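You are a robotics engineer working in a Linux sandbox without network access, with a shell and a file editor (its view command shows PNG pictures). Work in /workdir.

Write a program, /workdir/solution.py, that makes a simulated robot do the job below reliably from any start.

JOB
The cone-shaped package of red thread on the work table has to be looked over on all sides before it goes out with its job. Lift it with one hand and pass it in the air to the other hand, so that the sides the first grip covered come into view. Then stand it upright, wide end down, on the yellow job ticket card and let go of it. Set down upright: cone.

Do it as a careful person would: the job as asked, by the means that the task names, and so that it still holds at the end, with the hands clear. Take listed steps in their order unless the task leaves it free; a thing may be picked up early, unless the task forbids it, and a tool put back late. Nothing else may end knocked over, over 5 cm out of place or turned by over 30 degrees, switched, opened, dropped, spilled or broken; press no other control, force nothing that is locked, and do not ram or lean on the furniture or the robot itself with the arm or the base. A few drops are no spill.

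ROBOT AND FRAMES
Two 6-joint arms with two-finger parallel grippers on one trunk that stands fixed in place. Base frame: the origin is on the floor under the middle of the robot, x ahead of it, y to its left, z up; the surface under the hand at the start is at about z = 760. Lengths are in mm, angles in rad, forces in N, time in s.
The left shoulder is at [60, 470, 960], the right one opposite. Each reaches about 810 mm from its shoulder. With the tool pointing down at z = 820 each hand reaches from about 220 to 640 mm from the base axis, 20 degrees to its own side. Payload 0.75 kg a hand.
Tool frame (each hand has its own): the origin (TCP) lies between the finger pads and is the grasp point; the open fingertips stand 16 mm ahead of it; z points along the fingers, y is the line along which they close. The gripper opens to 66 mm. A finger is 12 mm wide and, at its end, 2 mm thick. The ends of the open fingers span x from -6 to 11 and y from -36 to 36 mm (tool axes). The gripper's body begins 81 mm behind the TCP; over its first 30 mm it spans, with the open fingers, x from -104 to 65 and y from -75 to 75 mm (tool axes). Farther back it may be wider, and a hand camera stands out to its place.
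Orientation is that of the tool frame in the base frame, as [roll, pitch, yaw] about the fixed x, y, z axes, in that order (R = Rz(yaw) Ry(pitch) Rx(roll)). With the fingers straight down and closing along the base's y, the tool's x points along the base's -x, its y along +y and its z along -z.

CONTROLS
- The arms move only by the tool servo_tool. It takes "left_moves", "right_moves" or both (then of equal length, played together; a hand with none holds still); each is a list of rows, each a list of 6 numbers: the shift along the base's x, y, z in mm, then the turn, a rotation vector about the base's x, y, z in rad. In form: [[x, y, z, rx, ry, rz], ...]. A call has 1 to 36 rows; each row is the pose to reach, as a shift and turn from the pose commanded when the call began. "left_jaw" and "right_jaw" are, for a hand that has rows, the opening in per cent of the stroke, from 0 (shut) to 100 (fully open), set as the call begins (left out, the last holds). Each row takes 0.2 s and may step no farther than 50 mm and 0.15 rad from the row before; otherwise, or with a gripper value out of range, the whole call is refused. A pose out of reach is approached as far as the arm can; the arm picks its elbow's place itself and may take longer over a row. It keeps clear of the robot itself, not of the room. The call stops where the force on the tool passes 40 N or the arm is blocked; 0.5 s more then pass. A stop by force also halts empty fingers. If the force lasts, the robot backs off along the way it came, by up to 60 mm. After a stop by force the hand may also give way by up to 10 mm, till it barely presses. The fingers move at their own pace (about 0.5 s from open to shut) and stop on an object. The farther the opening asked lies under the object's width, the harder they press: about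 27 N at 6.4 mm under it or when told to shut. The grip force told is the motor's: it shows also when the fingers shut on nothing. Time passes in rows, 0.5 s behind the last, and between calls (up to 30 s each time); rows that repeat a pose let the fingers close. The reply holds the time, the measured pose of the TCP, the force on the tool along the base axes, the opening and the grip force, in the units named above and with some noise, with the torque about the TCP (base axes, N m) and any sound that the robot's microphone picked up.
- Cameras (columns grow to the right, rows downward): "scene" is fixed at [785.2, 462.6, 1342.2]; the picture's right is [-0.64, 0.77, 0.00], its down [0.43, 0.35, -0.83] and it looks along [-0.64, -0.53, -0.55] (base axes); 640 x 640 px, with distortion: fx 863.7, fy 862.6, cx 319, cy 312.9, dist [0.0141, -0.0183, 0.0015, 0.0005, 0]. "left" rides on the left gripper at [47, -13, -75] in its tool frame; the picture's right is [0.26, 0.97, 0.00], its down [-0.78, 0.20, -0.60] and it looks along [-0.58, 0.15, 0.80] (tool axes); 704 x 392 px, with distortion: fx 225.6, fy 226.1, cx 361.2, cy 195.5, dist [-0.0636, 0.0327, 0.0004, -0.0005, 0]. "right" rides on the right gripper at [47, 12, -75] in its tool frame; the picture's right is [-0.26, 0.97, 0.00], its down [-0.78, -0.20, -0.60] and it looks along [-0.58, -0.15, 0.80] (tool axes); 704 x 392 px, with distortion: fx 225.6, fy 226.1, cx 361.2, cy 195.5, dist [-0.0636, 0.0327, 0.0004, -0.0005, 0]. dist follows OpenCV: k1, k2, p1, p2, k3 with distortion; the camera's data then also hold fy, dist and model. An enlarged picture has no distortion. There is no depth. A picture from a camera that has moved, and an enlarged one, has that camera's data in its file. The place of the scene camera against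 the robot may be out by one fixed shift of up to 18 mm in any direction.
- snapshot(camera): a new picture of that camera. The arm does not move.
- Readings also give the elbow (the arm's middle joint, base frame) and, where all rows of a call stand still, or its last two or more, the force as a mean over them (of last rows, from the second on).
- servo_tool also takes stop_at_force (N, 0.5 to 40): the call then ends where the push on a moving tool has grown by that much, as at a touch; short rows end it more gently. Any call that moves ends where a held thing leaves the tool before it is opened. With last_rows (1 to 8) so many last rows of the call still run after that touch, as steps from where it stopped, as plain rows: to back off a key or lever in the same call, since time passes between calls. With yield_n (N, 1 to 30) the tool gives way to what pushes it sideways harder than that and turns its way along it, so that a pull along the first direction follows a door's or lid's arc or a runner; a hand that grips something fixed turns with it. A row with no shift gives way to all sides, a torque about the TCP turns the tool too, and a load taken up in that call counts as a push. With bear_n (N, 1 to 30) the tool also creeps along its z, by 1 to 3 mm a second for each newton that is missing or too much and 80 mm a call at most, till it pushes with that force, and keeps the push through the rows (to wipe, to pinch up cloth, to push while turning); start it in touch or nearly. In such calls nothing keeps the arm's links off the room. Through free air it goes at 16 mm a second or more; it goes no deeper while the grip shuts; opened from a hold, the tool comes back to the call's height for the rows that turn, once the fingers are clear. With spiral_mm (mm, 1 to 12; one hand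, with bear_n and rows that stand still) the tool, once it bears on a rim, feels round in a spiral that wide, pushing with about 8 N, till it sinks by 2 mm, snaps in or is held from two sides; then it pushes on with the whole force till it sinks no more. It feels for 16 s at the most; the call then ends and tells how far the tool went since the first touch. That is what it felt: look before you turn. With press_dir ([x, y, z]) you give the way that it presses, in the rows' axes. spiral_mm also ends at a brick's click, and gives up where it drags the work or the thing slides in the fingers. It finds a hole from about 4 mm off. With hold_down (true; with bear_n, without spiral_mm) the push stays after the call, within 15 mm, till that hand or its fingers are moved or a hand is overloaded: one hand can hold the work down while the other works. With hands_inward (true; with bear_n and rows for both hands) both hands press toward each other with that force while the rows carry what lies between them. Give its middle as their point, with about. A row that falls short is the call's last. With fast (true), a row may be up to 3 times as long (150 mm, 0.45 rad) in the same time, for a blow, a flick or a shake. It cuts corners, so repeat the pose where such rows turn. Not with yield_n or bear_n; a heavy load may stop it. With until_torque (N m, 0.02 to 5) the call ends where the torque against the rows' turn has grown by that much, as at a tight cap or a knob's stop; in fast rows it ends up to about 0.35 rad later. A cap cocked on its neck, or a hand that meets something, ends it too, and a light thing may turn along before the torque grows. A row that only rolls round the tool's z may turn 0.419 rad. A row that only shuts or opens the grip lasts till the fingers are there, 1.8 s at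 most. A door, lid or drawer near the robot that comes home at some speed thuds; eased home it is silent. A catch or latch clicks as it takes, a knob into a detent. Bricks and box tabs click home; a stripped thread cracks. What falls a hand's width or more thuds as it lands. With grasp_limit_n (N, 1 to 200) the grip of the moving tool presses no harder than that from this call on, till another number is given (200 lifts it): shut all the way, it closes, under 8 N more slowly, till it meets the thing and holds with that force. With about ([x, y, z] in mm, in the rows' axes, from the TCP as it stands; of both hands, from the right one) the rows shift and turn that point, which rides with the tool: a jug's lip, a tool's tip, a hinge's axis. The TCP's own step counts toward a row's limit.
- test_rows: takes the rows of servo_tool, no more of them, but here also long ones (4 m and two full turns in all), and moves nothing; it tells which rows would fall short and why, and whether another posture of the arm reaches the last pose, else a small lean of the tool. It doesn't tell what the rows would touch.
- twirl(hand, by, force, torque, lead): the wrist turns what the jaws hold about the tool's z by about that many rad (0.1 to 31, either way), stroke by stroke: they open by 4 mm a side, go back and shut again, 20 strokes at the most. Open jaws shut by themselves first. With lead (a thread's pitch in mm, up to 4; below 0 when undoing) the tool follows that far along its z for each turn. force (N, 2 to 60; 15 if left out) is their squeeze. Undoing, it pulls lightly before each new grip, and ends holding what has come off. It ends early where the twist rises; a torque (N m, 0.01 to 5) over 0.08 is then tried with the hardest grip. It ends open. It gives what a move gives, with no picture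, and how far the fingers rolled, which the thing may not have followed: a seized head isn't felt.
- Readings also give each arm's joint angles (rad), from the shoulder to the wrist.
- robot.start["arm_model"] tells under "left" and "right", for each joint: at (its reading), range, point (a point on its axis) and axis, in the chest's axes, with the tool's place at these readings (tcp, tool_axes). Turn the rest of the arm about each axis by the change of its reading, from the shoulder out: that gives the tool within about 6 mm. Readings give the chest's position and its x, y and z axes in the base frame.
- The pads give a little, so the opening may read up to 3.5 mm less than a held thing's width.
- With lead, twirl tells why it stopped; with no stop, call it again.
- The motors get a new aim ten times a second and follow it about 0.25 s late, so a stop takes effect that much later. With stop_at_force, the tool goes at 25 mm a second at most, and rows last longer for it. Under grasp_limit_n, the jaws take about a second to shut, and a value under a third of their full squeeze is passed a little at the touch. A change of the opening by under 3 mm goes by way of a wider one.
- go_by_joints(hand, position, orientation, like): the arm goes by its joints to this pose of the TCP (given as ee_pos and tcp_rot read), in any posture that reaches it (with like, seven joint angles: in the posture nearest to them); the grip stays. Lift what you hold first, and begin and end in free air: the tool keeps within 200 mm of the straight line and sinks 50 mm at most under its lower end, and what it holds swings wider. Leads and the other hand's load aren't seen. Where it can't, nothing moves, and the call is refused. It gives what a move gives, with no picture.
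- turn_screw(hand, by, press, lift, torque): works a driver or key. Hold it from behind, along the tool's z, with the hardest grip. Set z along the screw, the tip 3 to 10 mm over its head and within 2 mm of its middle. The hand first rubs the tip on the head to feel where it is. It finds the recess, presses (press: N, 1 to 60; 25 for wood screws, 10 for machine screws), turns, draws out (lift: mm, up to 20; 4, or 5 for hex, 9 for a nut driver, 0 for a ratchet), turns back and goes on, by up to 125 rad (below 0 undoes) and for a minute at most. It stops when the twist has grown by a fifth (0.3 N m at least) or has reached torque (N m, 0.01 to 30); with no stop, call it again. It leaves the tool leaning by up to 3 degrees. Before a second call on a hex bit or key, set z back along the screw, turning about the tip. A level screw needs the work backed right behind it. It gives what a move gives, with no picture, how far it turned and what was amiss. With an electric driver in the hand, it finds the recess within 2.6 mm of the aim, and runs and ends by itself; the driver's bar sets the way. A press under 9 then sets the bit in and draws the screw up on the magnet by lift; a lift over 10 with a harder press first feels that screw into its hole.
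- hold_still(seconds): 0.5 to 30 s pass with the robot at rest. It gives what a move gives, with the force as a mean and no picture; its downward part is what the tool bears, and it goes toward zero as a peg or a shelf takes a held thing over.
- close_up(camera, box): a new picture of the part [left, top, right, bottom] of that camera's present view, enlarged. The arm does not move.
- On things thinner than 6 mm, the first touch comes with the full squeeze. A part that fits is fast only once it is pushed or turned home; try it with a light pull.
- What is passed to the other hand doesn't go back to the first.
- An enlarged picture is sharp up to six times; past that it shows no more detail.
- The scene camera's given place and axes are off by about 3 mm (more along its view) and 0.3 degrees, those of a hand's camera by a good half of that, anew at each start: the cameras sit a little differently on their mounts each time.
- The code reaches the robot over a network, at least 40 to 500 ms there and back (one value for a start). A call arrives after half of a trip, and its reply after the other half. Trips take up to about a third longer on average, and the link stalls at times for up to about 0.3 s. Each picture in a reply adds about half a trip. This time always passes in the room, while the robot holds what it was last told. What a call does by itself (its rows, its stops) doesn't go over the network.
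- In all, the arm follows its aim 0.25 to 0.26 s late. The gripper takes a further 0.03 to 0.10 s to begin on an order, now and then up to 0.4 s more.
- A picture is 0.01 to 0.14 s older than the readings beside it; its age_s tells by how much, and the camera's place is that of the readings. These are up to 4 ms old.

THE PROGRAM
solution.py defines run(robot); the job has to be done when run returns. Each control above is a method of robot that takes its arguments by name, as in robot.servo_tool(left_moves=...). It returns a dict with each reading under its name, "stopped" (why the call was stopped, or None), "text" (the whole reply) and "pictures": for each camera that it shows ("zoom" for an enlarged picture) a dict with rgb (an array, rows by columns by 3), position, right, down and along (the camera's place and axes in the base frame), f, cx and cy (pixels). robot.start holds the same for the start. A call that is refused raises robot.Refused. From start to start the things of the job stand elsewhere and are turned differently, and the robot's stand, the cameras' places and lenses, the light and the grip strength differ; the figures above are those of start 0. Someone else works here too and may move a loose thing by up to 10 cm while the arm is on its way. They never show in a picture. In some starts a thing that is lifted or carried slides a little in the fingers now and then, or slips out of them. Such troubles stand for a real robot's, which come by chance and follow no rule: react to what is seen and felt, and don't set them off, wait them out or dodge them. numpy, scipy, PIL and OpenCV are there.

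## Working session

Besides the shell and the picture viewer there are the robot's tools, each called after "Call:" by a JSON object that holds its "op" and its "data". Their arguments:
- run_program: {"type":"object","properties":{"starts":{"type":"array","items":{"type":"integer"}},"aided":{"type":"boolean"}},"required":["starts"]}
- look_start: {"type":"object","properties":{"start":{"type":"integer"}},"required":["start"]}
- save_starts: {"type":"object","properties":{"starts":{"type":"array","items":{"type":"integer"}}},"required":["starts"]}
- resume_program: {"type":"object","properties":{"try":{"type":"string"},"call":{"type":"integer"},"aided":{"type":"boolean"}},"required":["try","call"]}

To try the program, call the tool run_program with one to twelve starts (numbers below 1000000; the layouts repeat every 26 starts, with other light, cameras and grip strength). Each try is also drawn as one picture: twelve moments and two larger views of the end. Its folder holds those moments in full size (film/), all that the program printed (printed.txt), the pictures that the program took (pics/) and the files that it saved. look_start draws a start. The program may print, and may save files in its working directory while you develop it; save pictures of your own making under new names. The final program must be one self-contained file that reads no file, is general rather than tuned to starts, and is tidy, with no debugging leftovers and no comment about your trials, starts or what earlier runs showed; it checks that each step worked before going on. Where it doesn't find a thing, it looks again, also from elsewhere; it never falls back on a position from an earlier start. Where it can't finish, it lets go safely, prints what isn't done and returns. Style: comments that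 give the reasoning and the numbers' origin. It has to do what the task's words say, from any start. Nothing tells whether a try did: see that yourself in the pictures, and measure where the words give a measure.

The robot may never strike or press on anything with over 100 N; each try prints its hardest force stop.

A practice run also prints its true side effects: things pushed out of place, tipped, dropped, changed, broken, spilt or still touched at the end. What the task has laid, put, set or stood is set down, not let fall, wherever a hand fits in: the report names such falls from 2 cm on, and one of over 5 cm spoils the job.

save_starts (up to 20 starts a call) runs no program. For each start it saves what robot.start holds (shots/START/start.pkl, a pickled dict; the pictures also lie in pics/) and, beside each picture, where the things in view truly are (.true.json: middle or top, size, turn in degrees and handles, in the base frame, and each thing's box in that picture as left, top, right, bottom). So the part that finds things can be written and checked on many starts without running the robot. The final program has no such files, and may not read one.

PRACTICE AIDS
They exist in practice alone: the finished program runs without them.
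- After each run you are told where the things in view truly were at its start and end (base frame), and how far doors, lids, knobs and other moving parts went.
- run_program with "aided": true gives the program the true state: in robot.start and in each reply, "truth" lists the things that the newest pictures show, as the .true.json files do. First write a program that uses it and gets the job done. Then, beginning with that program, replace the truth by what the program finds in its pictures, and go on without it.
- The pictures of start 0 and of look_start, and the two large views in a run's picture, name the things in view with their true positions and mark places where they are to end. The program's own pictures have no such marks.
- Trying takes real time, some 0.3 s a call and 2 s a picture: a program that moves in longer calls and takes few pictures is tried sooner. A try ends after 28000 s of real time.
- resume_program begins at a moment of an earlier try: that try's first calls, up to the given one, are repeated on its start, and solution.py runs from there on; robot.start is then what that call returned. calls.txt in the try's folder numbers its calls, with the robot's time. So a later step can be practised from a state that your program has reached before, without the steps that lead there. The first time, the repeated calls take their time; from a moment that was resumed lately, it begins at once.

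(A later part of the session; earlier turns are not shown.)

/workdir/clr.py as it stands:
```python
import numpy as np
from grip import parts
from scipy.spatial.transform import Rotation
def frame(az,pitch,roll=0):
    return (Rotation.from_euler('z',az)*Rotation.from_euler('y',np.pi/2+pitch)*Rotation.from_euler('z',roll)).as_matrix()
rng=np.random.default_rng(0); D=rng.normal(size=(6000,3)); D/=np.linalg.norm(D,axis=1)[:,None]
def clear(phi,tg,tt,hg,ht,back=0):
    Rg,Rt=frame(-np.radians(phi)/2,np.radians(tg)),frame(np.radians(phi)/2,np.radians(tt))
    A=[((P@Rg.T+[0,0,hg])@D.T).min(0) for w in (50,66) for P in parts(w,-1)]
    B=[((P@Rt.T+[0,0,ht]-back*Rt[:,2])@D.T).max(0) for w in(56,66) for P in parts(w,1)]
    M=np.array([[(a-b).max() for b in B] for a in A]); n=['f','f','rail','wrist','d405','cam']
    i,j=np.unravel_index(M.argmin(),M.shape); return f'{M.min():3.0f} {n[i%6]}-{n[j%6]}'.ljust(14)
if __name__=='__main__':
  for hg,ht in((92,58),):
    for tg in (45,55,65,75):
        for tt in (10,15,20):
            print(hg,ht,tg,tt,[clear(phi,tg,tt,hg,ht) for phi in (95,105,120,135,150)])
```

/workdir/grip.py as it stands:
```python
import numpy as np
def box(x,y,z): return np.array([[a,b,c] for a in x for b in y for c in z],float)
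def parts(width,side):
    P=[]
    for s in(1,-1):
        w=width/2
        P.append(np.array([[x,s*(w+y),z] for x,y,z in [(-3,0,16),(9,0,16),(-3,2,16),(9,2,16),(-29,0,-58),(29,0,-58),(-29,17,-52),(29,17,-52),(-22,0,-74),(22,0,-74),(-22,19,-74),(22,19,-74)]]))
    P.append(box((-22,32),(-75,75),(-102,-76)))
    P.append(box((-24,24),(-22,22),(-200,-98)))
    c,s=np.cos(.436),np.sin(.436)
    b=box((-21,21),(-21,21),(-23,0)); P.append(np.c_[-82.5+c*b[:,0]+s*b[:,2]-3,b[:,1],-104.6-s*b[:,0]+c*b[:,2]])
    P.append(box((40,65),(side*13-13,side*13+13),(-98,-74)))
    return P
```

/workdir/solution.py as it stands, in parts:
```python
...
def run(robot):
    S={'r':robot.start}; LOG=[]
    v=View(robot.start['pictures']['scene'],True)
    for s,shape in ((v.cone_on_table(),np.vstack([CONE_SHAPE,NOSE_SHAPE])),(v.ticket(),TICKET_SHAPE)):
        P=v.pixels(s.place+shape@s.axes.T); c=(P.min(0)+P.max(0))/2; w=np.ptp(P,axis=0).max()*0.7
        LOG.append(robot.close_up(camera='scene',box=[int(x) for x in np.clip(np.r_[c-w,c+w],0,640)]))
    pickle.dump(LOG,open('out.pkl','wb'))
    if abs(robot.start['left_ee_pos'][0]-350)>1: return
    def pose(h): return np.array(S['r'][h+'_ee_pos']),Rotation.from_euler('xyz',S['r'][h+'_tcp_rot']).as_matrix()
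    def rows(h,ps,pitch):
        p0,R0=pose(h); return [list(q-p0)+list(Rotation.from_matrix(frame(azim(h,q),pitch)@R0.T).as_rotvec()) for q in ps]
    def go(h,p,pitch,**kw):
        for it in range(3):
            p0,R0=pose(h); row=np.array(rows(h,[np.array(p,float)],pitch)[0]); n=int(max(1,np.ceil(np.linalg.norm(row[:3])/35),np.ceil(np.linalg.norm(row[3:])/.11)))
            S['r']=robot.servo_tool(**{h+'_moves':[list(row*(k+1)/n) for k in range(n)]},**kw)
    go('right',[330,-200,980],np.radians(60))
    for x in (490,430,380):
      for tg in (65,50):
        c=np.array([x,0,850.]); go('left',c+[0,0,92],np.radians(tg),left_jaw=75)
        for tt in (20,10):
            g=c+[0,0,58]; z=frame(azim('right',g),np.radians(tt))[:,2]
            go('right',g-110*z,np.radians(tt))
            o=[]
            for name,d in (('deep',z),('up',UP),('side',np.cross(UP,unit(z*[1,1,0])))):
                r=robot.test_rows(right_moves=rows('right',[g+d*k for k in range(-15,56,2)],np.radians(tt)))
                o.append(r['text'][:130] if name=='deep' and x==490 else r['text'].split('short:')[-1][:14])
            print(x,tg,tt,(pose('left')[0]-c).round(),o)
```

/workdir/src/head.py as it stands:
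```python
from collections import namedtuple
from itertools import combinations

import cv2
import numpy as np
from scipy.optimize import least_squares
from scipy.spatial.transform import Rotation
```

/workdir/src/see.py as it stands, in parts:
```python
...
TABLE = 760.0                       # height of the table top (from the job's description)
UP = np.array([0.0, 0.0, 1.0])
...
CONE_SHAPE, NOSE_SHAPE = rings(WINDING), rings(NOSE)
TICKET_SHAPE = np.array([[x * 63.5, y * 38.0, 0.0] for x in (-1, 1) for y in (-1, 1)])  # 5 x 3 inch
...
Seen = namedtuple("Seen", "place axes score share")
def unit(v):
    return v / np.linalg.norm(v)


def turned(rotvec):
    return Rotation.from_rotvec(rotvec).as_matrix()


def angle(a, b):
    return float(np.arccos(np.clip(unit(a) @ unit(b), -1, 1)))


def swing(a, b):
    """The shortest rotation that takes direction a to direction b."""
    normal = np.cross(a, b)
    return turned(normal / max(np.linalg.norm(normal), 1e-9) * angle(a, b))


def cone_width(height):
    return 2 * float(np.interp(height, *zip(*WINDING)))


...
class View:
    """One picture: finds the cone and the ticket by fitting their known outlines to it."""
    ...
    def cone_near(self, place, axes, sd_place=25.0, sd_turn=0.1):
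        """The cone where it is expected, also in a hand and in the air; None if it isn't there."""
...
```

```bash
cd /workdir; cat > clr2.py <<'E'
from clr import *
def clear2(phi,tg,tt,hg,ht,ag=10,at=6,wg=(49,58),wt=(57,66),raw=False):
    Rg,Rt=frame(-np.radians(phi)/2,np.radians(tg)),frame(np.radians(phi)/2,np.radians(tt))
    A=[(((P-[3,0,ag])@Rg.T+[0,0,hg])@D.T).min(0) for w in wg for P in parts(w,-1)]
    B=[(((P-[3,0,at])@Rt.T+[0,0,ht])@D.T).max(0) for w in wt for P in parts(w,1)]
    M=np.array([[(a-b).max() for b in B] for a in A]); n=['f','f','rail','wrist','d405','cam']
    f=np.array([n[i%6]=='f' for i in range(12)]); ff=np.outer(f,f)
    return (M[ff].min(),M[~ff].min()) if raw else f'{M[ff].min():3.0f}/{M[~ff].min():3.0f}'
if __name__=='__main__':
  for hg,ht in((86,56),(90,54)):
    for tg in (45,55,65,75):
        print(hg,ht,tg,' | '.join(f'tt{tt} '+' '.join(clear2(phi,tg,tt,hg,ht) for phi in (85,95,105,120)) for tt in (8,15,20)))
E
python3 clr2.py
```

```text
86 56 45 tt8   5/ 20   6/ 34   5/ 44   4/ 46 | tt15  -1/ 17  -1/ 28  -0/ 38   0/ 41 | tt20  -6/ 13  -5/ 22  -3/ 33  -2/ 37
86 56 55 tt8  10/  9   9/ 21   8/ 34   6/ 45 | tt15   5/  4   3/ 17   2/ 30   2/ 38 | tt20  -0/  2  -0/ 15  -1/ 28  -0/ 33
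86 56 65 tt8  15/  8  11/ 12  10/ 21   5/ 40 | tt15   9/ -7   7/  2   5/ 14   3/ 33 | tt20   4/-12   4/  0   2/ 13   1/ 29
86 56 75 tt8  17/  8  14/ 11  11/ 13   7/ 25 | tt15  14/ -7  11/ -5   8/ -1   4/ 17 | tt20  11/-18   8/-16   5/ -3   2/ 13
90 54 45 tt8  10/ 18  10/ 33  10/ 45   8/ 46 | tt15   4/ 16   3/ 30   4/ 38   5/ 41 | tt20  -1/ 15  -1/ 27   1/ 33   2/ 37
90 54 55 tt8  15/  9  14/ 20  12/ 34  10/ 45 | tt15   9/  1   7/ 15   7/ 28   6/ 39 | tt20   4/  1   4/ 14   3/ 26   4/ 34
90 54 65 tt8  19/  8  16/ 13  13/ 21  10/ 40 | tt15  13/ -7  11/ -0   8/ 12   7/ 31 | tt20   8/-14   8/ -1   6/ 11   5/ 27
90 54 75 tt8  19/  8  18/ 12  14/ 14  10/ 25 | tt15  17/ -7  14/ -5  11/ -2   8/ 16 | tt20  14/-19  11/-16   8/ -5   5/ 11
```

```bash
cd /workdir; cat > src/arm.py <<'E'
# ----------------------------------------------------------------------------- moving
# Friction holds a joint still while its aim is within about this much (rad) of it: waist,
# shoulder and elbow.  A little under what the readings show, so that a move doesn't overshoot.
DEAD_BAND = np.array([0.0025, 0.018, 0.009])
STROKE = 66.0


class Setback(Exception):
    """A step didn't work; the job can be taken up again from a new look."""


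def tool_axes(heading, pitch, lean=0.0, roll=0.0):
    """The tool pointing `pitch` under the level toward `heading`; with no roll its jaws close
    level and its camera is on the underside.  `lean` takes it out of that upright plane."""
    return turned(heading * UP) @ Rotation.from_euler("YXZ", [np.pi / 2 + pitch, lean, roll]).as_matrix()


class Hand:
    """One arm.  Its tool is kept in the upright plane through the shoulder: the cone is round,
    so any heading will do, and in that plane the wrist never has to flip."""

    def __init__(self, robot, name, readings):
        self.robot, self.name, self.readings = robot, name, readings
        model = robot.start["arm_model"][name]
        joints = np.array(model["point"])
        self.shoulder = joints[1] + robot.start["chest position"]
        self.upper_arm = np.linalg.norm(joints[3] - joints[1])
        self.forearm = np.linalg.norm(joints[5] - joints[3])
        self.length = np.linalg.norm(model["tcp"] - joints[5])
        self.slack = np.zeros(3)        # where in its dead band each joint's aim lies
        self.holding = False

    @property
    def place(self):
        return np.array(self.readings[self.name + "_ee_pos"])

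    @property
    def axes(self):
        return Rotation.from_euler("xyz", self.readings[self.name + "_tcp_rot"]).as_matrix()

    @property
    def width(self):
        return self.readings[self.name + "_gripper_width"]

    def heading(self, point):
        return np.arctan2(point[1] - self.shoulder[1], point[0] - self.shoulder[0])

    def distance(self, point):
        return np.linalg.norm((point - self.shoulder)[:2])

    def outward(self, point):
        return unit((point - self.shoulder) * [1, 1, 0])

    def spare_reach(self, point, pitch):
        """How far the wrist stays from the stretched arm's end, with the TCP at that point."""
        wrist = point - self.length * tool_axes(self.heading(point), pitch)[:, 2]
        return self.upper_arm + self.forearm - np.linalg.norm(wrist - self.shoulder)

    def joints(self, place, axes):
        """Waist, shoulder and elbow angles (the last two count downward) for a tool pose."""
        wrist = place - self.length * axes[:, 2] - self.shoulder
        a, b = self.upper_arm, self.forearm
        c = np.clip(np.linalg.norm(wrist), 20.0, a + b - 1e-3)
        rise = np.arctan2(wrist[2], np.hypot(*wrist[:2])) + np.arccos((a*a + c*c - b*b) / (2*a*c))
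        return np.array([np.arctan2(wrist[1], wrist[0]), -rise, np.arccos((c*c - a*a - b*b) / (2*a*b))])

    def angles(self, place, axes):
        """A pose as (waist against the TCP's heading, pitch, lean, roll)."""
        waist = self.joints(place, axes)[0]
        tilt, lean, roll = Rotation.from_matrix(turned(-waist * UP) @ axes).as_euler("YXZ")
        return np.array([waist - self.heading(place), tilt % (2 * np.pi) - np.pi / 2, lean, roll])

    def bent(self, place, axes, extra):
        """The pose with waist, shoulder and elbow turned on by `extra`."""
        waist, drop, _ = self.joints(place, axes)
        out = np.array([np.cos(waist), np.sin(waist), 0.0])
        elbow = self.shoulder + self.upper_arm * (np.cos(drop) * out - np.sin(drop) * UP)
        hinge = np.cross(UP, out)
        for pivot, turn in ((elbow, extra[2] * hinge), (self.shoulder, extra[1] * hinge),
                            (self.shoulder, extra[0] * UP)):
            place, axes = pivot + turned(turn) @ (place - pivot), turned(turn) @ axes
        return place, axes

    def send(self, rows, opening=None):
        """Play rows, split where they step too far.  Raises Setback if the cone has gone."""
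        steps, last = [], np.zeros(6)
        for row in np.array(rows, float):
            count = int(max(np.linalg.norm((row - last)[:3]) / 48, np.linalg.norm((row - last)[3:]) / 0.14)) + 1
            steps += [(last + (row - last) * (k + 1) / count).tolist() for k in range(count)]
            last = row
        order = {self.name + "_moves": steps[:36]}
        if opening is not None:
            order[self.name + "_jaw"] = float(np.clip(100 * opening / STROKE, 0, 100))
        reply = self.robot.servo_tool(**order)
        self.readings.update(reply)
        # Even the nose keeps the jaws 24 mm apart.
        if self.holding and self.width < 20:
            self.holding = False
            raise Setback(f"the cone has slipped out of the {self.name} hand")
        if reply["stopped"]:
            raise Setback(f"the {self.name} hand was stopped: {reply['stopped']}")

    def move(self, place, axes, step=30.0, opening=None):
        """Go straight to a pose, at `step` mm a row.  Rows count from the pose last commanded,
        so going by what is missing in the readings also takes out the arm's sag."""
        start = self.place
        first, last = self.angles(start, self.axes), self.angles(place, axes)
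        # A slight lean isn't worth correcting: with a straight wrist it would roll the forearm.
        if abs(first[2] - last[2]) < 0.04:
            first[[0, 2]] = last[[0, 2]]

        def pose(part):
            point = start + part * (place - start)
            aside, pitch, lean, roll = first + part * (last - first)
            return point, tool_axes(self.heading(point) + aside, pitch, lean, roll)

        count = int(max(np.linalg.norm(place - start) / step, np.abs(last - first).sum() / 0.11)) + 1
        count = min(count, 30)
        poses = [pose(k / count) for k in range(count + 1)]
        joints = [self.joints(*p) for p in poses]
        rows, slack = [], self.slack
        for k in range(1, count + 1):
            # A joint that turns round has its aim carried across the dead band at once; one that
            # hardly moves (under 5 mrad at the shoulder) only part of the way.
            slack = np.clip(slack + 8 * (joints[k] - joints[k - 1]), -DEAD_BAND, DEAD_BAND)
            point, turn = self.bent(*poses[k], slack - self.slack)
            rows.append(np.r_[point - start, Rotation.from_matrix(turn @ poses[0][1].T).as_rotvec()])
        self.slack = slack
        self.send(rows + rows[-1:], opening)

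    def shift(self, by, **how):
        """Move without changing pitch or roll."""
        goal = self.place + by
        _, pitch, _, roll = self.angles(self.place, self.axes)
        self.move(goal, tool_axes(self.heading(goal), pitch, 0, roll), **how)

    def unload(self, excess):
        """Take back a command that lies `excess` beyond what the tool bears on, and the slack."""
        point, turn = self.bent(self.place, self.axes, -self.slack)
        row = np.r_[point - self.place - excess, Rotation.from_matrix(turn @ self.axes.T).as_rotvec()]
        self.slack = np.zeros(3)
        self.send([row / 2, row])

    def jaws(self, opening):
        self.holding = self.holding and opening == 0
        self.send(np.zeros((4, 6)), opening)

    def pose_for(self, inner_point, inner_axis, point, axis, with_roll=True):
        """The tool pose that brings a point and a direction of the tool frame onto given ones."""
        place = point
        for _ in range(3):      # the heading is the TCP's, which depends a little on the answer
            heading = self.heading(place)
            want = turned(-heading * UP) @ axis
            across = np.hypot(*inner_axis[:2])
            roll = np.arctan2(inner_axis[1], -inner_axis[0]) - np.arcsin(np.clip(want[1] / across, -1, 1))
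            roll = roll if with_roll else 0.0
            rolled = turned(roll * UP) @ inner_axis
            pitch = np.arctan2(want[0], want[2]) + np.arctan2(-rolled[2], -rolled[0])
            axes = tool_axes(heading, pitch, 0, roll)
            place = point - axes @ inner_point
        return place, axes

E
cat > src/job.py <<'E'
# ----------------------------------------------------------------------------- the job
# A grip: the tool's pitch against the standing cone, the height on the cone's axis where the
# pads bear, and that spot in the tool frame (the fingertips' middle is at x = 3).  The first
# hand takes the top of the winding from above, the second its middle from the side; by the
# grippers' measures that leaves 7 mm between their fingers and 15 mm between their bodies, and
# the second hand's camera stays 17 mm over the table when the cone is set down.
Grip = namedtuple("Grip", "pitch height pad")
HIGH_GRIP = Grip(np.radians(55), 89.0, np.array([3.0, 0.0, 10.0]))
LOW_GRIP = Grip(np.radians(15), 55.0, np.array([3.0, 0.0, 6.0]))
# Where the cone's foot is while it changes hands: clearly in the air, 130 mm in from the table's
# edge, and where the two arms meet at 98 degrees, so that the grips lie on different sides.
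MEETING = np.array([470.0, 0.0, TABLE + 75])


def is_standing(cone):
    return cone.axes[2, 2] > 0.8


class Job:
    def __init__(self, robot):
        self.robot = robot
        self.readings = dict(robot.start)
        self.hands = [Hand(robot, name, self.readings) for name in ("left", "right")]
        self.giver = self.taker = None
        self.passed = False
        self.ticket = None

    # ---- looking
    def view(self, camera):
        return View(self.robot.snapshot(camera=camera)["pictures"][camera], camera == "scene")

    def enlarged(self, camera, view, points):
        """A close-up round some points: outlines come out several times more exactly."""
        pixels = view.pixels(points)
        size = np.array(view.red.shape[::-1])
        middle = (pixels.min(0) + pixels.max(0)) / 2
        half = np.clip((0.65 * np.ptp(pixels, axis=0) / size).max(), 1 / 12, 0.5) * size
        middle = np.clip(middle, half, size - half)
        box = [int(v) for v in np.r_[middle - half, middle + half]]
        return View(self.robot.close_up(camera=camera, box=box)["pictures"]["zoom"], camera == "scene")

    def find(self, finder, what):
        """Look for a thing on the table with all cameras, then from elsewhere."""
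        for camera in ("scene", "left", "right"):
            seen = finder(self.view(camera))
            if seen:
                return seen
        for hand in self.hands:
            self.stand_by(hand)
        for hand in self.hands:
            side = np.sign(hand.shoulder[1])
            for degrees in (-50, -25, -72, 5):
                heading = side * np.radians(degrees)
                place = hand.shoulder + 380 * np.array([np.cos(heading), np.sin(heading), 0])
                hand.move(np.r_[place[:2], TABLE + 290], tool_axes(heading, np.radians(75)))
                seen = finder(self.view(hand.name)) or finder(self.view("scene"))
                if seen:
                    break
            self.stand_by(hand)
            if seen:
                return seen
        raise Setback(f"no camera finds the {what}")

    def cone_in_hand(self, hand, grip):
        """The held cone's foot and axis in the tool frame, as the hand's own camera sees them."""
        axis = np.array([-np.cos(grip.pitch), 0, -np.sin(grip.pitch)])
        foot = hand.place + hand.axes @ (grip.pad - grip.height * axis)
        cone = self.view(hand.name).cone_near(foot, swing(UP, hand.axes @ axis), 15.0, 0.25)
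        if cone is None:
            raise Setback(f"the {hand.name} hand's camera doesn't see the cone in its fingers")
        return hand.axes.T @ (cone.place - hand.place), hand.axes.T @ cone.axes[:, 2]

    # ---- steps
    def stand_by(self, hand):
        """Back toward its own shoulder and well over the cone's top, out of the other's way."""
        if hand.place[2] < TABLE + 170:
            hand.shift((TABLE + 190 - hand.place[2]) * UP - 30 * hand.outward(hand.place))
        place = np.r_[(hand.shoulder + 350 * hand.outward(MEETING))[:2], TABLE + 220]
        if np.linalg.norm(place - hand.place) > 25:
            hand.move(place, tool_axes(hand.heading(place), np.radians(50)), opening=STROKE)

    def other(self, hand):
        return self.hands[hand is self.hands[0]]

    def close_in(self, hand, cone, grip, gaps):
        """Bring the open jaws round the cone along the tool's z, through the given gaps.  A hand's
        readings are out by degrees, but its camera is fixed to its fingers: so it looks anew
        before each step, and the error dies away with the distance."""
        inner_axis = np.array([-np.cos(grip.pitch), 0, -np.sin(grip.pitch)])
        stage = 0
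        for _ in range(len(gaps) + 12):
            def aim(gap):
                return hand.pose_for(grip.pad + gap * UP, inner_axis,
                                     cone.place + grip.height * cone.axes[:, 2], cone.axes[:, 2],
                                     with_roll=grip.pitch < 0.6)
            hand.move(*aim(gaps[stage]), step=30.0 if stage == 0 else 12.0, opening=STROKE)
            view = self.view(hand.name)
            seen = view.cone_near(cone.place, cone.axes)
            if seen is None or np.linalg.norm(seen.place - cone.place) > (60 if stage == 0 else 25):
                hand.shift(-min(gaps[0] - gaps[stage], 80) * hand.axes[:, 2], step=15.0)
                raise Setback("the cone isn't where it was")
            cone = seen
            off = hand.axes.T @ (aim(gaps[stage])[0] - hand.place)
            # The open jaws clear the cone by 4 mm a side, so sideways counts most.
            allowed = np.array([2.5, 1.5, 3.0]) + 0.08 * gaps[stage]
            if (np.abs(off) < allowed).all():
                stage += 1
                if stage == len(gaps):
                    return cone
        hand.shift(-60 * hand.axes[:, 2], step=15.0)
        raise Setback(f"the {hand.name} hand doesn't get round the cone")

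    def grasp(self, hand, grip):
        """Shut the jaws; they must stop at the cone's width there, less what the pads give."""
        hand.jaws(0)
        if abs(hand.width - cone_width(grip.height - 7) + 1.5) > 6:
            hand.jaws(STROKE)
            hand.shift(-70 * hand.axes[:, 2], step=15.0)
            raise Setback(f"the {hand.name} hand's grip missed")
        hand.holding = True

    def pick(self, hand, cone, grip, also=None):
        """Lift the standing cone.  The tool points flatter where the arm would be stretched."""
        points = [cone.place] + ([] if also is None else [also])
        while grip.pitch > 0.5 and any(
                hand.spare_reach(np.r_[p[:2], TABLE + grip.height], grip.pitch) < 22 for p in points):
            grip = grip._replace(pitch=grip.pitch - 0.04)
        self.stand_by(self.other(hand))
        cone = Seen(np.r_[cone.place[:2], TABLE], np.eye(3), 1, 1)
        self.close_in(hand, cone, grip, gaps=(120, 50, 20, 0))
        self.grasp(hand, grip)
        hand.shift((MEETING[2] - TABLE) * UP, step=12.0)
        return grip

    def hand_over(self, grip):
        giver, taker = self.giver, self.taker
        foot, axis = self.cone_in_hand(giver, grip)
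        giver.move(*giver.pose_for(foot, axis, MEETING, UP, with_roll=False), step=15.0)
        foot, axis = self.cone_in_hand(giver, grip)
        cone = Seen(giver.place + giver.axes @ foot, swing(UP, giver.axes @ axis), 1, 1)
        self.close_in(taker, cone, LOW_GRIP, gaps=(120, 55, 25, 0))
        self.grasp(taker, LOW_GRIP)
        # Just 5 mm a side: opened fully, the giver's fingers would come near the taker's.
        giver.jaws(giver.width + 11)
        giver.shift(-70 * giver.axes[:, 2], step=12.0)
        taker.jaws(0)
        self.passed = True

    def watch(self, hand, spot, turn=0.0):
        """Put a free hand's camera about 290 mm from a spot on the table, looking down on it
        through the gap between the fingertips, which is 13 degrees off the tool's z."""
        reach = hand.distance(spot)
        back = np.clip(235, reach - 570, reach - 150)
        high = np.sqrt(max(290**2 - back**2, 170**2)) + turn
        axes = tool_axes(hand.heading(spot), np.arctan2(high, back) + np.radians(13))
        eye = np.r_[spot[:2], TABLE + 45 + high] - back * hand.outward(spot)
        hand.move(eye - axes @ [47, 0, -75], axes, opening=STROKE)

    def gauge(self, watcher, foot, axis):
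        """The way from the cone's foot to the ticket's middle, and the cone's axis with the ticket
        taken as level.  Both come from one picture, so the camera's own errors drop out."""
        for camera in (watcher.name, "scene"):
            view = self.view(camera)
            ticket = view.ticket()
            cone = view.cone_near(foot, swing(UP, axis), 40.0, 0.15)
            if ticket and cone:
                points = np.vstack([cone.place + CONE_SHAPE @ cone.axes.T,
                                    ticket.place + TICKET_SHAPE @ ticket.axes.T])
                view = self.enlarged(camera, view, points)
                close = view.ticket(), view.cone_near(cone.place, cone.axes, 40.0, 0.15)
                if all(close):
                    ticket, cone = close
                level = swing(ticket.axes[:, 2], UP)
                return level @ (ticket.place - cone.place), level @ cone.axes[:, 2]
        return None

    def set_down(self, hand, grip):
        watcher = self.other(hand)
        self.stand_by(watcher)
        self.ticket = self.view("scene").ticket() or self.ticket
        spot = np.r_[self.ticket.place[:2], TABLE]
        foot, axis = self.cone_in_hand(hand, grip)
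        hand.move(*hand.pose_for(foot, axis, spot + 50 * UP, UP), step=15.0)
        self.watch(watcher, spot)
        hover = 15.0
        for _ in range(10):
            now, now_axis = hand.place + hand.axes @ foot, hand.axes @ axis
            gauged = self.gauge(watcher, now, now_axis)
            if gauged is None:
                raise Setback("no camera sees both the cone and the ticket")
            way, lean = gauged
            if np.linalg.norm(way[:2]) < 2.5 and -way[2] < hover + 8 and angle(lean, UP) < 0.05:
                break
            hand.move(*hand.pose_for(foot, axis, now + way + hover * UP, swing(lean, UP) @ now_axis), step=12.0)
        goal = hand.place + way - 9 * UP
        hand.shift(goal - hand.place, step=4.0)
        excess = goal - hand.place
        hand.unload(excess)
        self.gauge(watcher, hand.place + hand.axes @ foot, hand.axes @ axis)
        hand.jaws(STROKE)
        hand.shift(-70 * hand.axes[:, 2] + 10 * UP, step=10.0)
        self.stand_by(hand)
        way, lean = self.gauge(watcher, spot, UP)
        self.stand_by(watcher)
        print("left", way, lean)

    def attempt(self):
        cone = self.find(View.cone_on_table, "cone")
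        self.ticket = self.find(View.ticket, "ticket")
        if not is_standing(cone):
            raise Setback("the cone lies")
        if self.passed:
            grip = self.pick(self.taker, cone, HIGH_GRIP._replace(height=75.0), also=self.ticket.place)
        else:
            # The high grip reaches about 80 mm less far than the low one.
            self.giver = min(self.hands, key=lambda h: max(h.distance(cone.place) + 80,
                                                           self.other(h).distance(self.ticket.place)))
            self.taker = self.other(self.giver)
            self.hand_over(self.pick(self.giver, cone, HIGH_GRIP))
            grip = LOW_GRIP
        self.set_down(self.taker, grip)


def run(robot):
    job = Job(robot)
    for _ in range(4):
        try:
            job.attempt()
            return
        except Setback as setback:
            print(setback)
            if any(h.holding for h in job.hands):
                return
            for hand in job.hands:
                job.stand_by(hand)
E
cat > src/dev.py <<'E'


# ---- development only: log every call
np.set_printoptions(precision=1, suppress=True, linewidth=220)
import pickle, io, contextlib, traceback
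_LOG = []
_print = print
def log(*a):
    _LOG.append(' '.join(str(x) for x in a))
def print(*a):
    log('PRINT', *a); _print(*a)
_TR = {}
def _truth(r):
    for t in r.get('truth', []) or []:
        if t['name'].startswith('cone'): _TR['c'] = (t['centre'], t['tilt'])
        if t['name'].startswith('job'): _TR['t'] = t['centre']
class _Robot:
    def __init__(s, r): s.r = r; s.start = r.start; s.Refused = r.Refused; s.n = 0; s.pics = []
    def __getattr__(s, k):
        f = getattr(s.r, k)
        def g(**kw):
            s.n += 1; r = f(**kw); _truth(r)
            if r.get('stopped'): log('STOPPED', r['stopped'], '|', r['text'][-200:].replace('\n', ';'))
            snd = [l for l in r['text'].split('\n') if 'sound' in l.lower() or 'heard' in l.lower()]
            if snd: log('SOUND', snd)
            _TR['n'] = s.n
            return r
        return g
_move, _jaws, _near, _gauge, _cih = Hand.move, Hand.jaws, View.cone_near, Job.gauge, Job.cone_in_hand
def _m(self, place, axes, **kw):
    p0 = self.place
    try: _move(self, place, axes, **kw)
    finally:
        log(f"{_TR['n']:3d} {self.readings['t']:5.1f} {self.name[0]} to", place, 'd', int(np.linalg.norm(place - p0)), 'err', self.place - place, 'p/r', np.degrees(self.angles(self.place, self.axes)[[1, 3]]).round(), 'q5', round(self.readings[self.name + '_joint angles'][4], 1), 'w', self.width, _TR.get('c', ''))
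def _j(self, o):
    try: _jaws(self, o)
    finally: log(f"{_TR['n']:3d} {self.readings['t']:5.1f} {self.name[0]} jaws", round(o), 'w', self.width, self.readings[self.name + '_grip_force'], _TR.get('c', ''))
def _n(self, place, axes, *a):
    s = _near(self, place, axes, *a)
    log(f"{_TR['n']:3d}      near", *(('None',) if s is None else (s.place - place, np.degrees(s.axes[:2, 2]), round(s.score, 2), round(s.share, 2))))
    return s
def _g(self, *a, **k):
    r = _gauge(self, *a, **k)
    log('       gauge', r and (r[0], np.degrees(r[1][:2])), 'true', 'c' in _TR and 't' in _TR and (np.array(_TR['t']) - _TR['c'][0] + [0, 0, 58.5], _TR['c'][1]))
    return r
def _c(self, hand, *a, **k):
    r = _cih(self, hand, *a, **k); foot, axis = r[:2]
    log('       in hand: tcp height', round(-foot @ axis, 1), 'off', foot - (foot @ axis) * axis, 'pitch/side', np.degrees([np.arctan2(-axis[2], -axis[0]), np.arcsin(axis[1])]))
    return r
Hand.move, Hand.jaws, View.cone_near, Job.gauge, Job.cone_in_hand = _m, _j, _n, _g, _c
_run = run
def run(robot):
    _TR.clear(); _LOG.clear(); _TR['n'] = 0
    try: _run(_Robot(robot))
    except Exception:
        print(traceback.format_exc())
    open('log.txt', 'w').write('\n'.join(_LOG).replace('array', '').replace('np.float64', '') + '\n')
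E
cat > mk.sh <<'E'
#!/bin/bash
cat src/head.py src/see.py src/arm.py src/job.py "$@" > solution.py; python3 -c "import ast;ast.parse(open('solution.py').read())"
E
chmod +x mk.sh; ./mk.sh src/dev.py
```

```text
(no output)
```

Call:
{"op": "run_program", "data": {"starts": [10], "aided": true}}

```text
start 10: the program ran to its end; ended at 41 s after 49 calls; force stops 0; side effects: cone red is still touched; picture: runs/006_start10/film.png
truly, at the start (base frame, mm): cone of thread middle [464.0, 107.0, 818.0], turned -1.0 degrees; job ticket middle [548.0, -15.0, 760.0], turned -97.0 degrees; collar pattern middle [651.0, 240.0, 760.0], turned 91.0 degrees; pattern weight middle [660.0, 415.0, 780.0], turned 170.0 degrees
truly, at the end (base frame, mm): cone of thread middle [468.0, -2.0, 891.0], turned -8.0 degrees; job ticket middle [548.0, -15.0, 760.0], turned -97.0 degrees; patch pocket pattern middle [695.0, 15.0, 760.0], turned 94.0 degrees; collar pattern middle [651.0, 240.0, 760.0], turned 91.0 degrees; placket pattern middle [725.0, 210.0, 760.0], turned 87.0 degrees; tare key middle [838.0, 219.0, 815.0], slid to -0.0 (shut 0.0, open 2.0)
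truly, parts that move: tare key slides from 0 (shut) to 2 (open) mm: -0 at the start, -0 to -0 on the way, -0 at the end
the right hand doesn't get round the cone
```

```bash
cd /workdir; cat runs/006_start10/log.txt | tr -s ' '
```

```text
 3 4.2 r to [ 290.2 -206.2 980. ] d 125 err [-2.2 -2.4 3.2] p/r [50. -1.] q5 0.1 w 66.0 ([464.0, 107.0, 818.0], 0)
 4 7.4 l to [411.8 153.6 957.2] d 113 err [-2.5 2.4 -6. ] p/r [56. 0.] q5 0.0 w 66.1 ([464.0, 107.0, 818.0], 0)
 5 near [ 0.1 -1.5 -1.4] [0.5 0.9] 0.95 0.98
 6 9.5 l to [442.3 126.9 898.3] d 68 err [ 0.2 -0.7 -0.8] p/r [55. 0.] q5 0.1 w 66.1 ([464.0, 107.0, 818.0], 0)
 7 near [0.2 2. 1.3] [0.3 1. ] 0.97 0.91
 8 11.1 l to [455.1 117.4 875.1] d 27 err [-0.2 0.3 -0.9] p/r [55. 0.] q5 0.0 w 66.1 ([464.0, 107.0, 818.0], 0)
 9 near [-0.1 1. -0. ] [0.3 0.9] 0.97 0.88
 10 12.4 l to [463.7 110.5 858.7] d 19 err [0.4 0.4 0.5] p/r [55. -0.] q5 0.0 w 66.1 ([464.0, 107.0, 818.0], 0)
 11 near [ 0.2 0.1 -0.2] [0.5 0.8] 0.98 0.85
 12 14.2 l jaws 0 w 49.3 32.9 ([466.0, 107.0, 819.0], 0)
 13 16.4 l to [466.3 110.9 934.3] d 75 err [-0.3 -0.5 -4.7] p/r [55. -0.] q5 0.0 w 49.3 ([466.0, 108.0, 889.0], 0)
 14 near [-0.8 -0.2 -0.4] [0.8 1. ] 0.98 0.84
 in hand: tcp height 99.3 off [-2.6 0.1 1.8] pitch/side [54.8 0.5]
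 15 18.9 l to [468.4 2.8 934.3] d 107 err [-0.1 -0. -2.5] p/r [54. 0.] q5 0.0 w 49.3 ([469.0, 0.0, 891.0], 0)
 16 near [-0.5 -0.1 -0.3] [0.9 1. ] 0.98 0.84
 in hand: tcp height 99.2 off [-3. 0.5 2.1] pitch/side [54.6 0.5]
 17 20.4 r to [391.4 -90.9 926. ] d 167 err [-69.2 -78.7 29.4] p/r [40. -0.] q5 0.5 w 66.0 ([469.0, 0.0, 892.0], 0)
 18 near [5.7 4.8 8.3] [-0.9 -1.8] 0.92 0.87
 19 21.6 r to [393.8 -90.1 927.2] d 110 err [-70.9 -78.5 27.1] p/r [40. -0.] q5 0.6 w 66.0 ([469.0, 0.0, 892.0], 0)
 20 near [ 0.6 -1.5 -0.1] [-1.7 -1.9] 0.93 0.87
 21 22.6 r to [393.4 -91.9 925.8] d 108 err [-70.4 -76.4 28.1] p/r [40. -0.] q5 0.6 w 66.0 ([469.0, -1.0, 892.0], 0)
 22 near [ 0.1 -0.4 -0.2] [-1.5 -1.8] 0.93 0.87
 23 23.5 r to [393.7 -92. 926.1] d 107 err [-68.9 -75. 28.3] p/r [39. -0.] q5 0.7 w 66.0 ([469.0, -1.0, 892.0], 0)
 24 near [ 0.4 0.2 -0.3] [-1.4 -1.9] 0.93 0.87
 25 24.5 r to [394.1 -91.9 925.8] d 106 err [-69.2 -75. 28.8] p/r [39. 0.] q5 0.7 w 66.0 ([469.0, -1.0, 892.0], 0)
 26 near [-0.1 -0.4 0.1] [-1.6 -2. ] 0.93 0.86
 27 25.5 r to [393.6 -92.5 925.3] d 105 err [-68.6 -74.3 29.3] p/r [39. 0.] q5 0.7 w 66.0 ([469.0, -1.0, 892.0], 0)
 28 near [-0. -0.1 0.1] [-1.8 -2.1] 0.93 0.86
 29 26.4 r to [393.4 -92.8 925. ] d 104 err [-68.3 -73.8 29. ] p/r [39. -0.] q5 0.7 w 66.0 ([469.0, -1.0, 892.0], 0)
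 30 near [ 0.2 -0.3 -0.2] [-1.6 -2. ] 0.94 0.88
 31 27.4 r to [393.7 -92.9 925.1] d 104 err [-68.7 -73.7 28.9] p/r [39. 0.] q5 0.7 w 66.0 ([469.0, -1.0, 892.0], 0)
 32 near [-0. -0.4 -0. ] [-1.7 -1.8] 0.94 0.88
 33 28.4 r to [393.7 -93. 925.5] d 104 err [-68.5 -73.5 28.6] p/r [39. 0.] q5 0.7 w 66.0 ([469.0, -1.0, 892.0], 0)
 34 near [-0.1 -0.2 0.1] [-1.9 -2. ] 0.94 0.88
 35 29.3 r to [393.2 -93.6 924.9] d 103 err [-67.9 -72.8 29.3] p/r [39. 0.] q5 0.7 w 66.0 ([469.0, -1.0, 892.0], 0)
 36 near [ 0.2 0.1 -0.1] [-2. -2.1] 0.94 0.88
 37 30.3 r to [393.2 -93.6 924.5] d 103 err [-67.3 -72.1 29.9] p/r [39. -0.] q5 0.7 w 66.0 ([469.0, -2.0, 892.0], 0)
 38 near [-0.1 0. 0.2] [-1.9 -2.1] 0.94 0.87
 39 31.3 r to [393.3 -93.5 924.9] d 103 err [-67.2 -72. 29.7] p/r [39. -0.] q5 0.7 w 66.0 ([469.0, -2.0, 892.0], 0)
 40 near [-0.2 -0.3 -0. ] [-2. -2.2] 0.93 0.87
 41 34.1 r to [392.9 -93.9 924.6] d 102 err [ 0.3 -1.4 -3.4] p/r [13. 0.] q5 -0.0 w 66.0 ([469.0, -2.0, 892.0], 0)
 42 near [-15.1 5.8 2.4] [ 0.8 -2.4] 0.95 0.92
 43 35.3 r to [383.1 -89.4 930.4] d 14 err [-2.2 -1.4 1.4] p/r [13. 2.] q5 -0.0 w 66.0 ([469.0, -2.0, 891.0], 0)
 44 near [ 1. 1.1 -0.3] [ 0. -3.] 0.96 0.91
 45 37.4 r to [424.1 -40.9 913.8] d 68 err [ 0.9 0.5 -3.6] p/r [13. 2.] q5 -0.0 w 66.0 ([468.0, -2.0, 891.0], 0)
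 46 near [-2. -2.1 -2.3] [ 0.8 -2.6] 0.97 0.93
 47 39.0 r to [441.8 -20.2 905.3] d 26 err [-0.5 2. -1. ] p/r [13. 2.] q5 -0.0 w 66.0 ([468.0, -2.0, 891.0], 0)
 48 near [-0.2 -0.5 -1.2] [ 1. -2.2] 0.98 0.94
 49 40.9 r to [404. -63.2 917.9] d 60 err [-1.4 -2.1 0. ] p/r [14. 3.] q5 -0.0 w 66.0 ([468.0, -2.0, 891.0], 0)
PRINT the right hand doesn't get round the cone
```

```bash
cd /workdir; cat > src/x1.py <<'E'

np.set_printoptions(precision=2, suppress=True, linewidth=220)
def run(robot):
    class R:
        start=robot.start
        def servo_tool(s,**k):
            r=robot.servo_tool(**k); s.last=r
            extra=[l for l in r['text'].split('\n') if not any(l.startswith(p) for p in('left_','right_','chest','t:'))]
            print('  rows',len(k['right_moves']),'t',r['t'],'q',r['right_joint angles'][4:],r['stopped'],extra)
            return r
    job=Job(R()); h=job.hands[1]
    job.stand_by(h)
    p=np.array([391.4,-90.9,960.])
    h.move(p,tool_axes(h.heading(p),np.radians(13))); print(h.place-p)
    h.move(p,tool_axes(h.heading(p),np.radians(13))); print(h.place-p)
    def joint(p,pitch):
        A=tool_axes(h.heading(p),np.radians(pitch)); w,s,e=h.joints(p,A)
        like=[float(w),float(s+1.3734),0.0,float(e+0.1974),0.0,float(np.radians(pitch)-s-e),0.0]
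        r=robot.go_by_joints(hand='right',position=p.tolist(),orientation=Rotation.from_matrix(A).as_euler('xyz').tolist(),like=like)
        job.readings.update(r); h.slack*=0
        print('joints',r['t'],np.array(like),r['right_joint angles'],h.place-p,[l for l in r['text'].split('\n') if not any(l.startswith(p) for p in('left_','right_','chest','t:'))])
    joint(p,70)
    print('slow crossing')
    for pitch in (55,45,40,35,30,25,20,10,25,35,40,45,60):
        h.move(p,tool_axes(h.heading(p),np.radians(pitch))); print(pitch,h.place-p,np.degrees(h.angles(h.place,h.axes)))
    joint(p,15)
E
./mk.sh src/x1.py
```

```text
(no output)
```

Call:
{"op": "run_program", "data": {"starts": [10], "aided": true}}

```text
start 10: the program ran to its end; ended at 25 s after 18 calls; force stops 0; side effects: none; picture: runs/007_start10/film.png
truly, at the start (base frame, mm): cone of thread middle [464.0, 107.0, 818.0], turned -1.0 degrees; job ticket middle [548.0, -15.0, 760.0], turned -97.0 degrees; collar pattern middle [651.0, 240.0, 760.0], turned 91.0 degrees; pattern weight middle [660.0, 415.0, 780.0], turned 170.0 degrees
truly, at the end (base frame, mm): cone of thread middle [464.0, 107.0, 818.0], turned -1.0 degrees; job ticket middle [548.0, -15.0, 760.0], turned -97.0 degrees; patch pocket pattern middle [695.0, 15.0, 760.0], turned 94.0 degrees; collar pattern middle [651.0, 240.0, 760.0], turned 91.0 degrees; pattern weight middle [660.0, 415.0, 780.0], turned 170.0 degrees
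 take that pose from this posture; short by 22.0 mm and 0.105 rad)", "right joints allow a turn about the tool's z of: [4.363, -2.618]"]
[-64.2 -74.3  10.5]
joints 7.7 [0.85 0.3  0.   1.54 0.   0.95 0.  ] [0.85, 0.304, 0.0, 1.56, 0.005, 0.941, -0.005] [-1.8 -3.3 -6.6] []
slow crossing
  rows 4 t 9.1 q [0.0, 0.569, 0.003] None ["right joints allow a turn about the tool's z of: [2.967, -2.967]"]
55 [-1.3  1.6 -8.9] [ 0.01 56.71  0.03  0.35]
  rows 3 t 10.2 q [-0.009, 0.274, 0.005] None ["right joints allow a turn about the tool's z of: [3.142, -2.967]"]
45 [ 1.8 -1.1  0.4] [ 0.05 45.02  0.12 -0.09]
  rows 2 t 11.2 q [-0.024, 0.124, 0.019] None ["right joints allow a turn about the tool's z of: [3.142, -3.142]"]
40 [-1.   0.9  1.1] [ 0.1  39.69  0.25 -0.2 ]
  rows 2 t 12.2 q [-0.009, -0.012, 0.01] None ["right joints allow a turn about the tool's z of: [3.84, -3.84]"]
35 [-0.3 -0.1 -0.1] [ 0.04 35.11  0.1   0.14]
  rows 2 t 13.2 q [-0.028, -0.164, 0.021] None ["right joints allow a turn about the tool's z of: [3.142, -3.142]"]
30 [ 0.7 -0.9  0.7] [-0.11 29.78 -0.28 -0.34]
  rows 2 t 14.2 q [-0.005, -0.309, 0.005] None ["right joints allow a turn about the tool's z of: [2.967, -2.967]"]
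25 [-0.4 -0.8 -1.5] [-0.07 25.2  -0.18  0.01]
  rows 2 t 15.1 q [0.003, -0.459, 0.003] None ["right joints allow a turn about the tool's z of: [2.967, -2.967]"]
20 [-0.4  1.1  0.4] [ 0.05 19.98  0.11  0.45]
  rows 3 t 16.3 q [-0.003, -0.763, 0.002] None ["right joints allow a turn about the tool's z of: [2.967, -2.967]"]
10 [ 0.9 -0.4 -0.3] [-0.08 10.02 -0.2  -0.04]
  rows 4 t 17.7 q [0.012, -0.318, -0.016] None ["right joints allow a turn about the tool's z of: [2.967, -2.967]"]
25 [0.1 1.6 3.3] [ 0.12 24.28  0.3  -0.14]
  rows 3 t 18.9 q [-0.007, -0.019, 0.007] None ["right joints allow a turn about the tool's z of: [4.712, -4.712]"]
35 [ 2.1 -1.2 -0.3] [-0.04 34.77 -0.09 -0.04]
  rows 2 t 19.9 q [-0.028, 0.136, 0.026] None ["right joints allow a turn about the tool's z of: [3.142, -3.142]"]
40 [-1.3  1.   1.4] [ 0.05 39.98  0.13 -0.06]
  rows 2 t 20.9 q [-0.016, 0.272, 0.014] None ["right joints allow a turn about the tool's z of: [2.967, -2.967]"]
45 [ 0.7 -0.8 -1.9] [ 0.11 45.19  0.28 -0.04]
  rows 4 t 22.4 q [-0.002, 0.679, 0.0] None ["right joints allow a turn about the tool's z of: [2.967, -2.967]"]
60 [-0.9  1.5  0.4] [ 0.04 59.81  0.09  0.  ]
joints 24.6 [ 0.85  0.2   0.    2.25  0.   -0.61  0.  ] [0.853, 0.223, 0.0, 2.243, -0.003, -0.6, 0.003] [ -1.    0.5 -12.9] []
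```

```bash
cd /workdir; head -5 runs/007_start10/printed.txt; python3 -c "
import pickle
for i in range(0,26,3):
    s=pickle.load(open(f'shots/{i}/start.pkl','rb')); print(s['left_tcp_rot'],s['right_tcp_rot'],s['left_joint angles'][4],s['right_joint angles'][4],s['left_wrist_force'],s['right_wrist_force'])"
```

```text
  rows 16 t 3.8 q [0.063, 0.463, -0.068] None ["right joints allow a turn about the tool's z of: [3.142, -2.967]"]
  rows 8 t 5.1 q [0.405, 0.056, -0.407] None ["right hand out of reach, approached as far as the arm can: row 3 (row 3: the arm can't take that pose from this posture; short by 14.0 mm and 0.052 rad)", "right joints allow a turn about the tool's z of: [4.014, -2.618]"]
[-65.8 -75.9  10.5]
  rows 5 t 5.9 q [0.454, 0.038, -0.452] None ["right hand out of reach, approached as far as the arm can: row 1 (row 1: the arm can't take that pose from this posture; short by 22.0 mm and 0.105 rad)", "right joints allow a turn about the tool's z of: [4.363, -2.618]"]
[-64.2 -74.3  10.5]
[3.136, -0.009, -3.141] [-3.13, -0.009, -3.14] 0.0 0.0 [0.3, -0.1, 0.0] [0.5, 0.5, 0.2]
[3.136, -0.009, 3.142] [-3.131, -0.008, -3.138] 0.0 0.0 [0.2, 0.2, -0.3] [-1.0, -0.2, 0.5]
[3.133, -0.009, -3.142] [-3.131, -0.009, 3.141] 0.0 0.0 [0.0, 0.2, 0.6] [0.1, 0.1, -0.2]
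[3.133, -0.009, 3.142] [-3.131, -0.003, -3.14] 0.0 -0.002 [0.6, 0.0, -0.3] [-0.6, 0.0, 0.7]
[3.133, -0.01, 3.14] [-3.131, -0.007, -3.14] 0.002 0.0 [-0.4, -0.1, -0.2] [0.8, 0.4, 0.7]
[3.134, -0.011, -3.141] [-3.13, -0.005, -3.14] 0.0 0.0 [0.2, 0.1, -0.8] [0.1, -1.0, -1.2]
[3.131, -0.01, -3.141] [-3.131, -0.005, -3.14] 0.0 0.0 [-1.3, 0.3, -0.1] [0.6, 0.8, 1.1]
[3.133, -0.005, 3.14] [-3.131, -0.007, -3.138] 0.0 0.0 [0.8, -0.4, 0.7] [1.0, -0.3, 0.7]
[3.131, -0.007, 3.14] [-3.131, -0.009, -3.14] 0.0 0.002 [0.0, 0.8, -0.1] [0.3, -0.3, 0.0]
```

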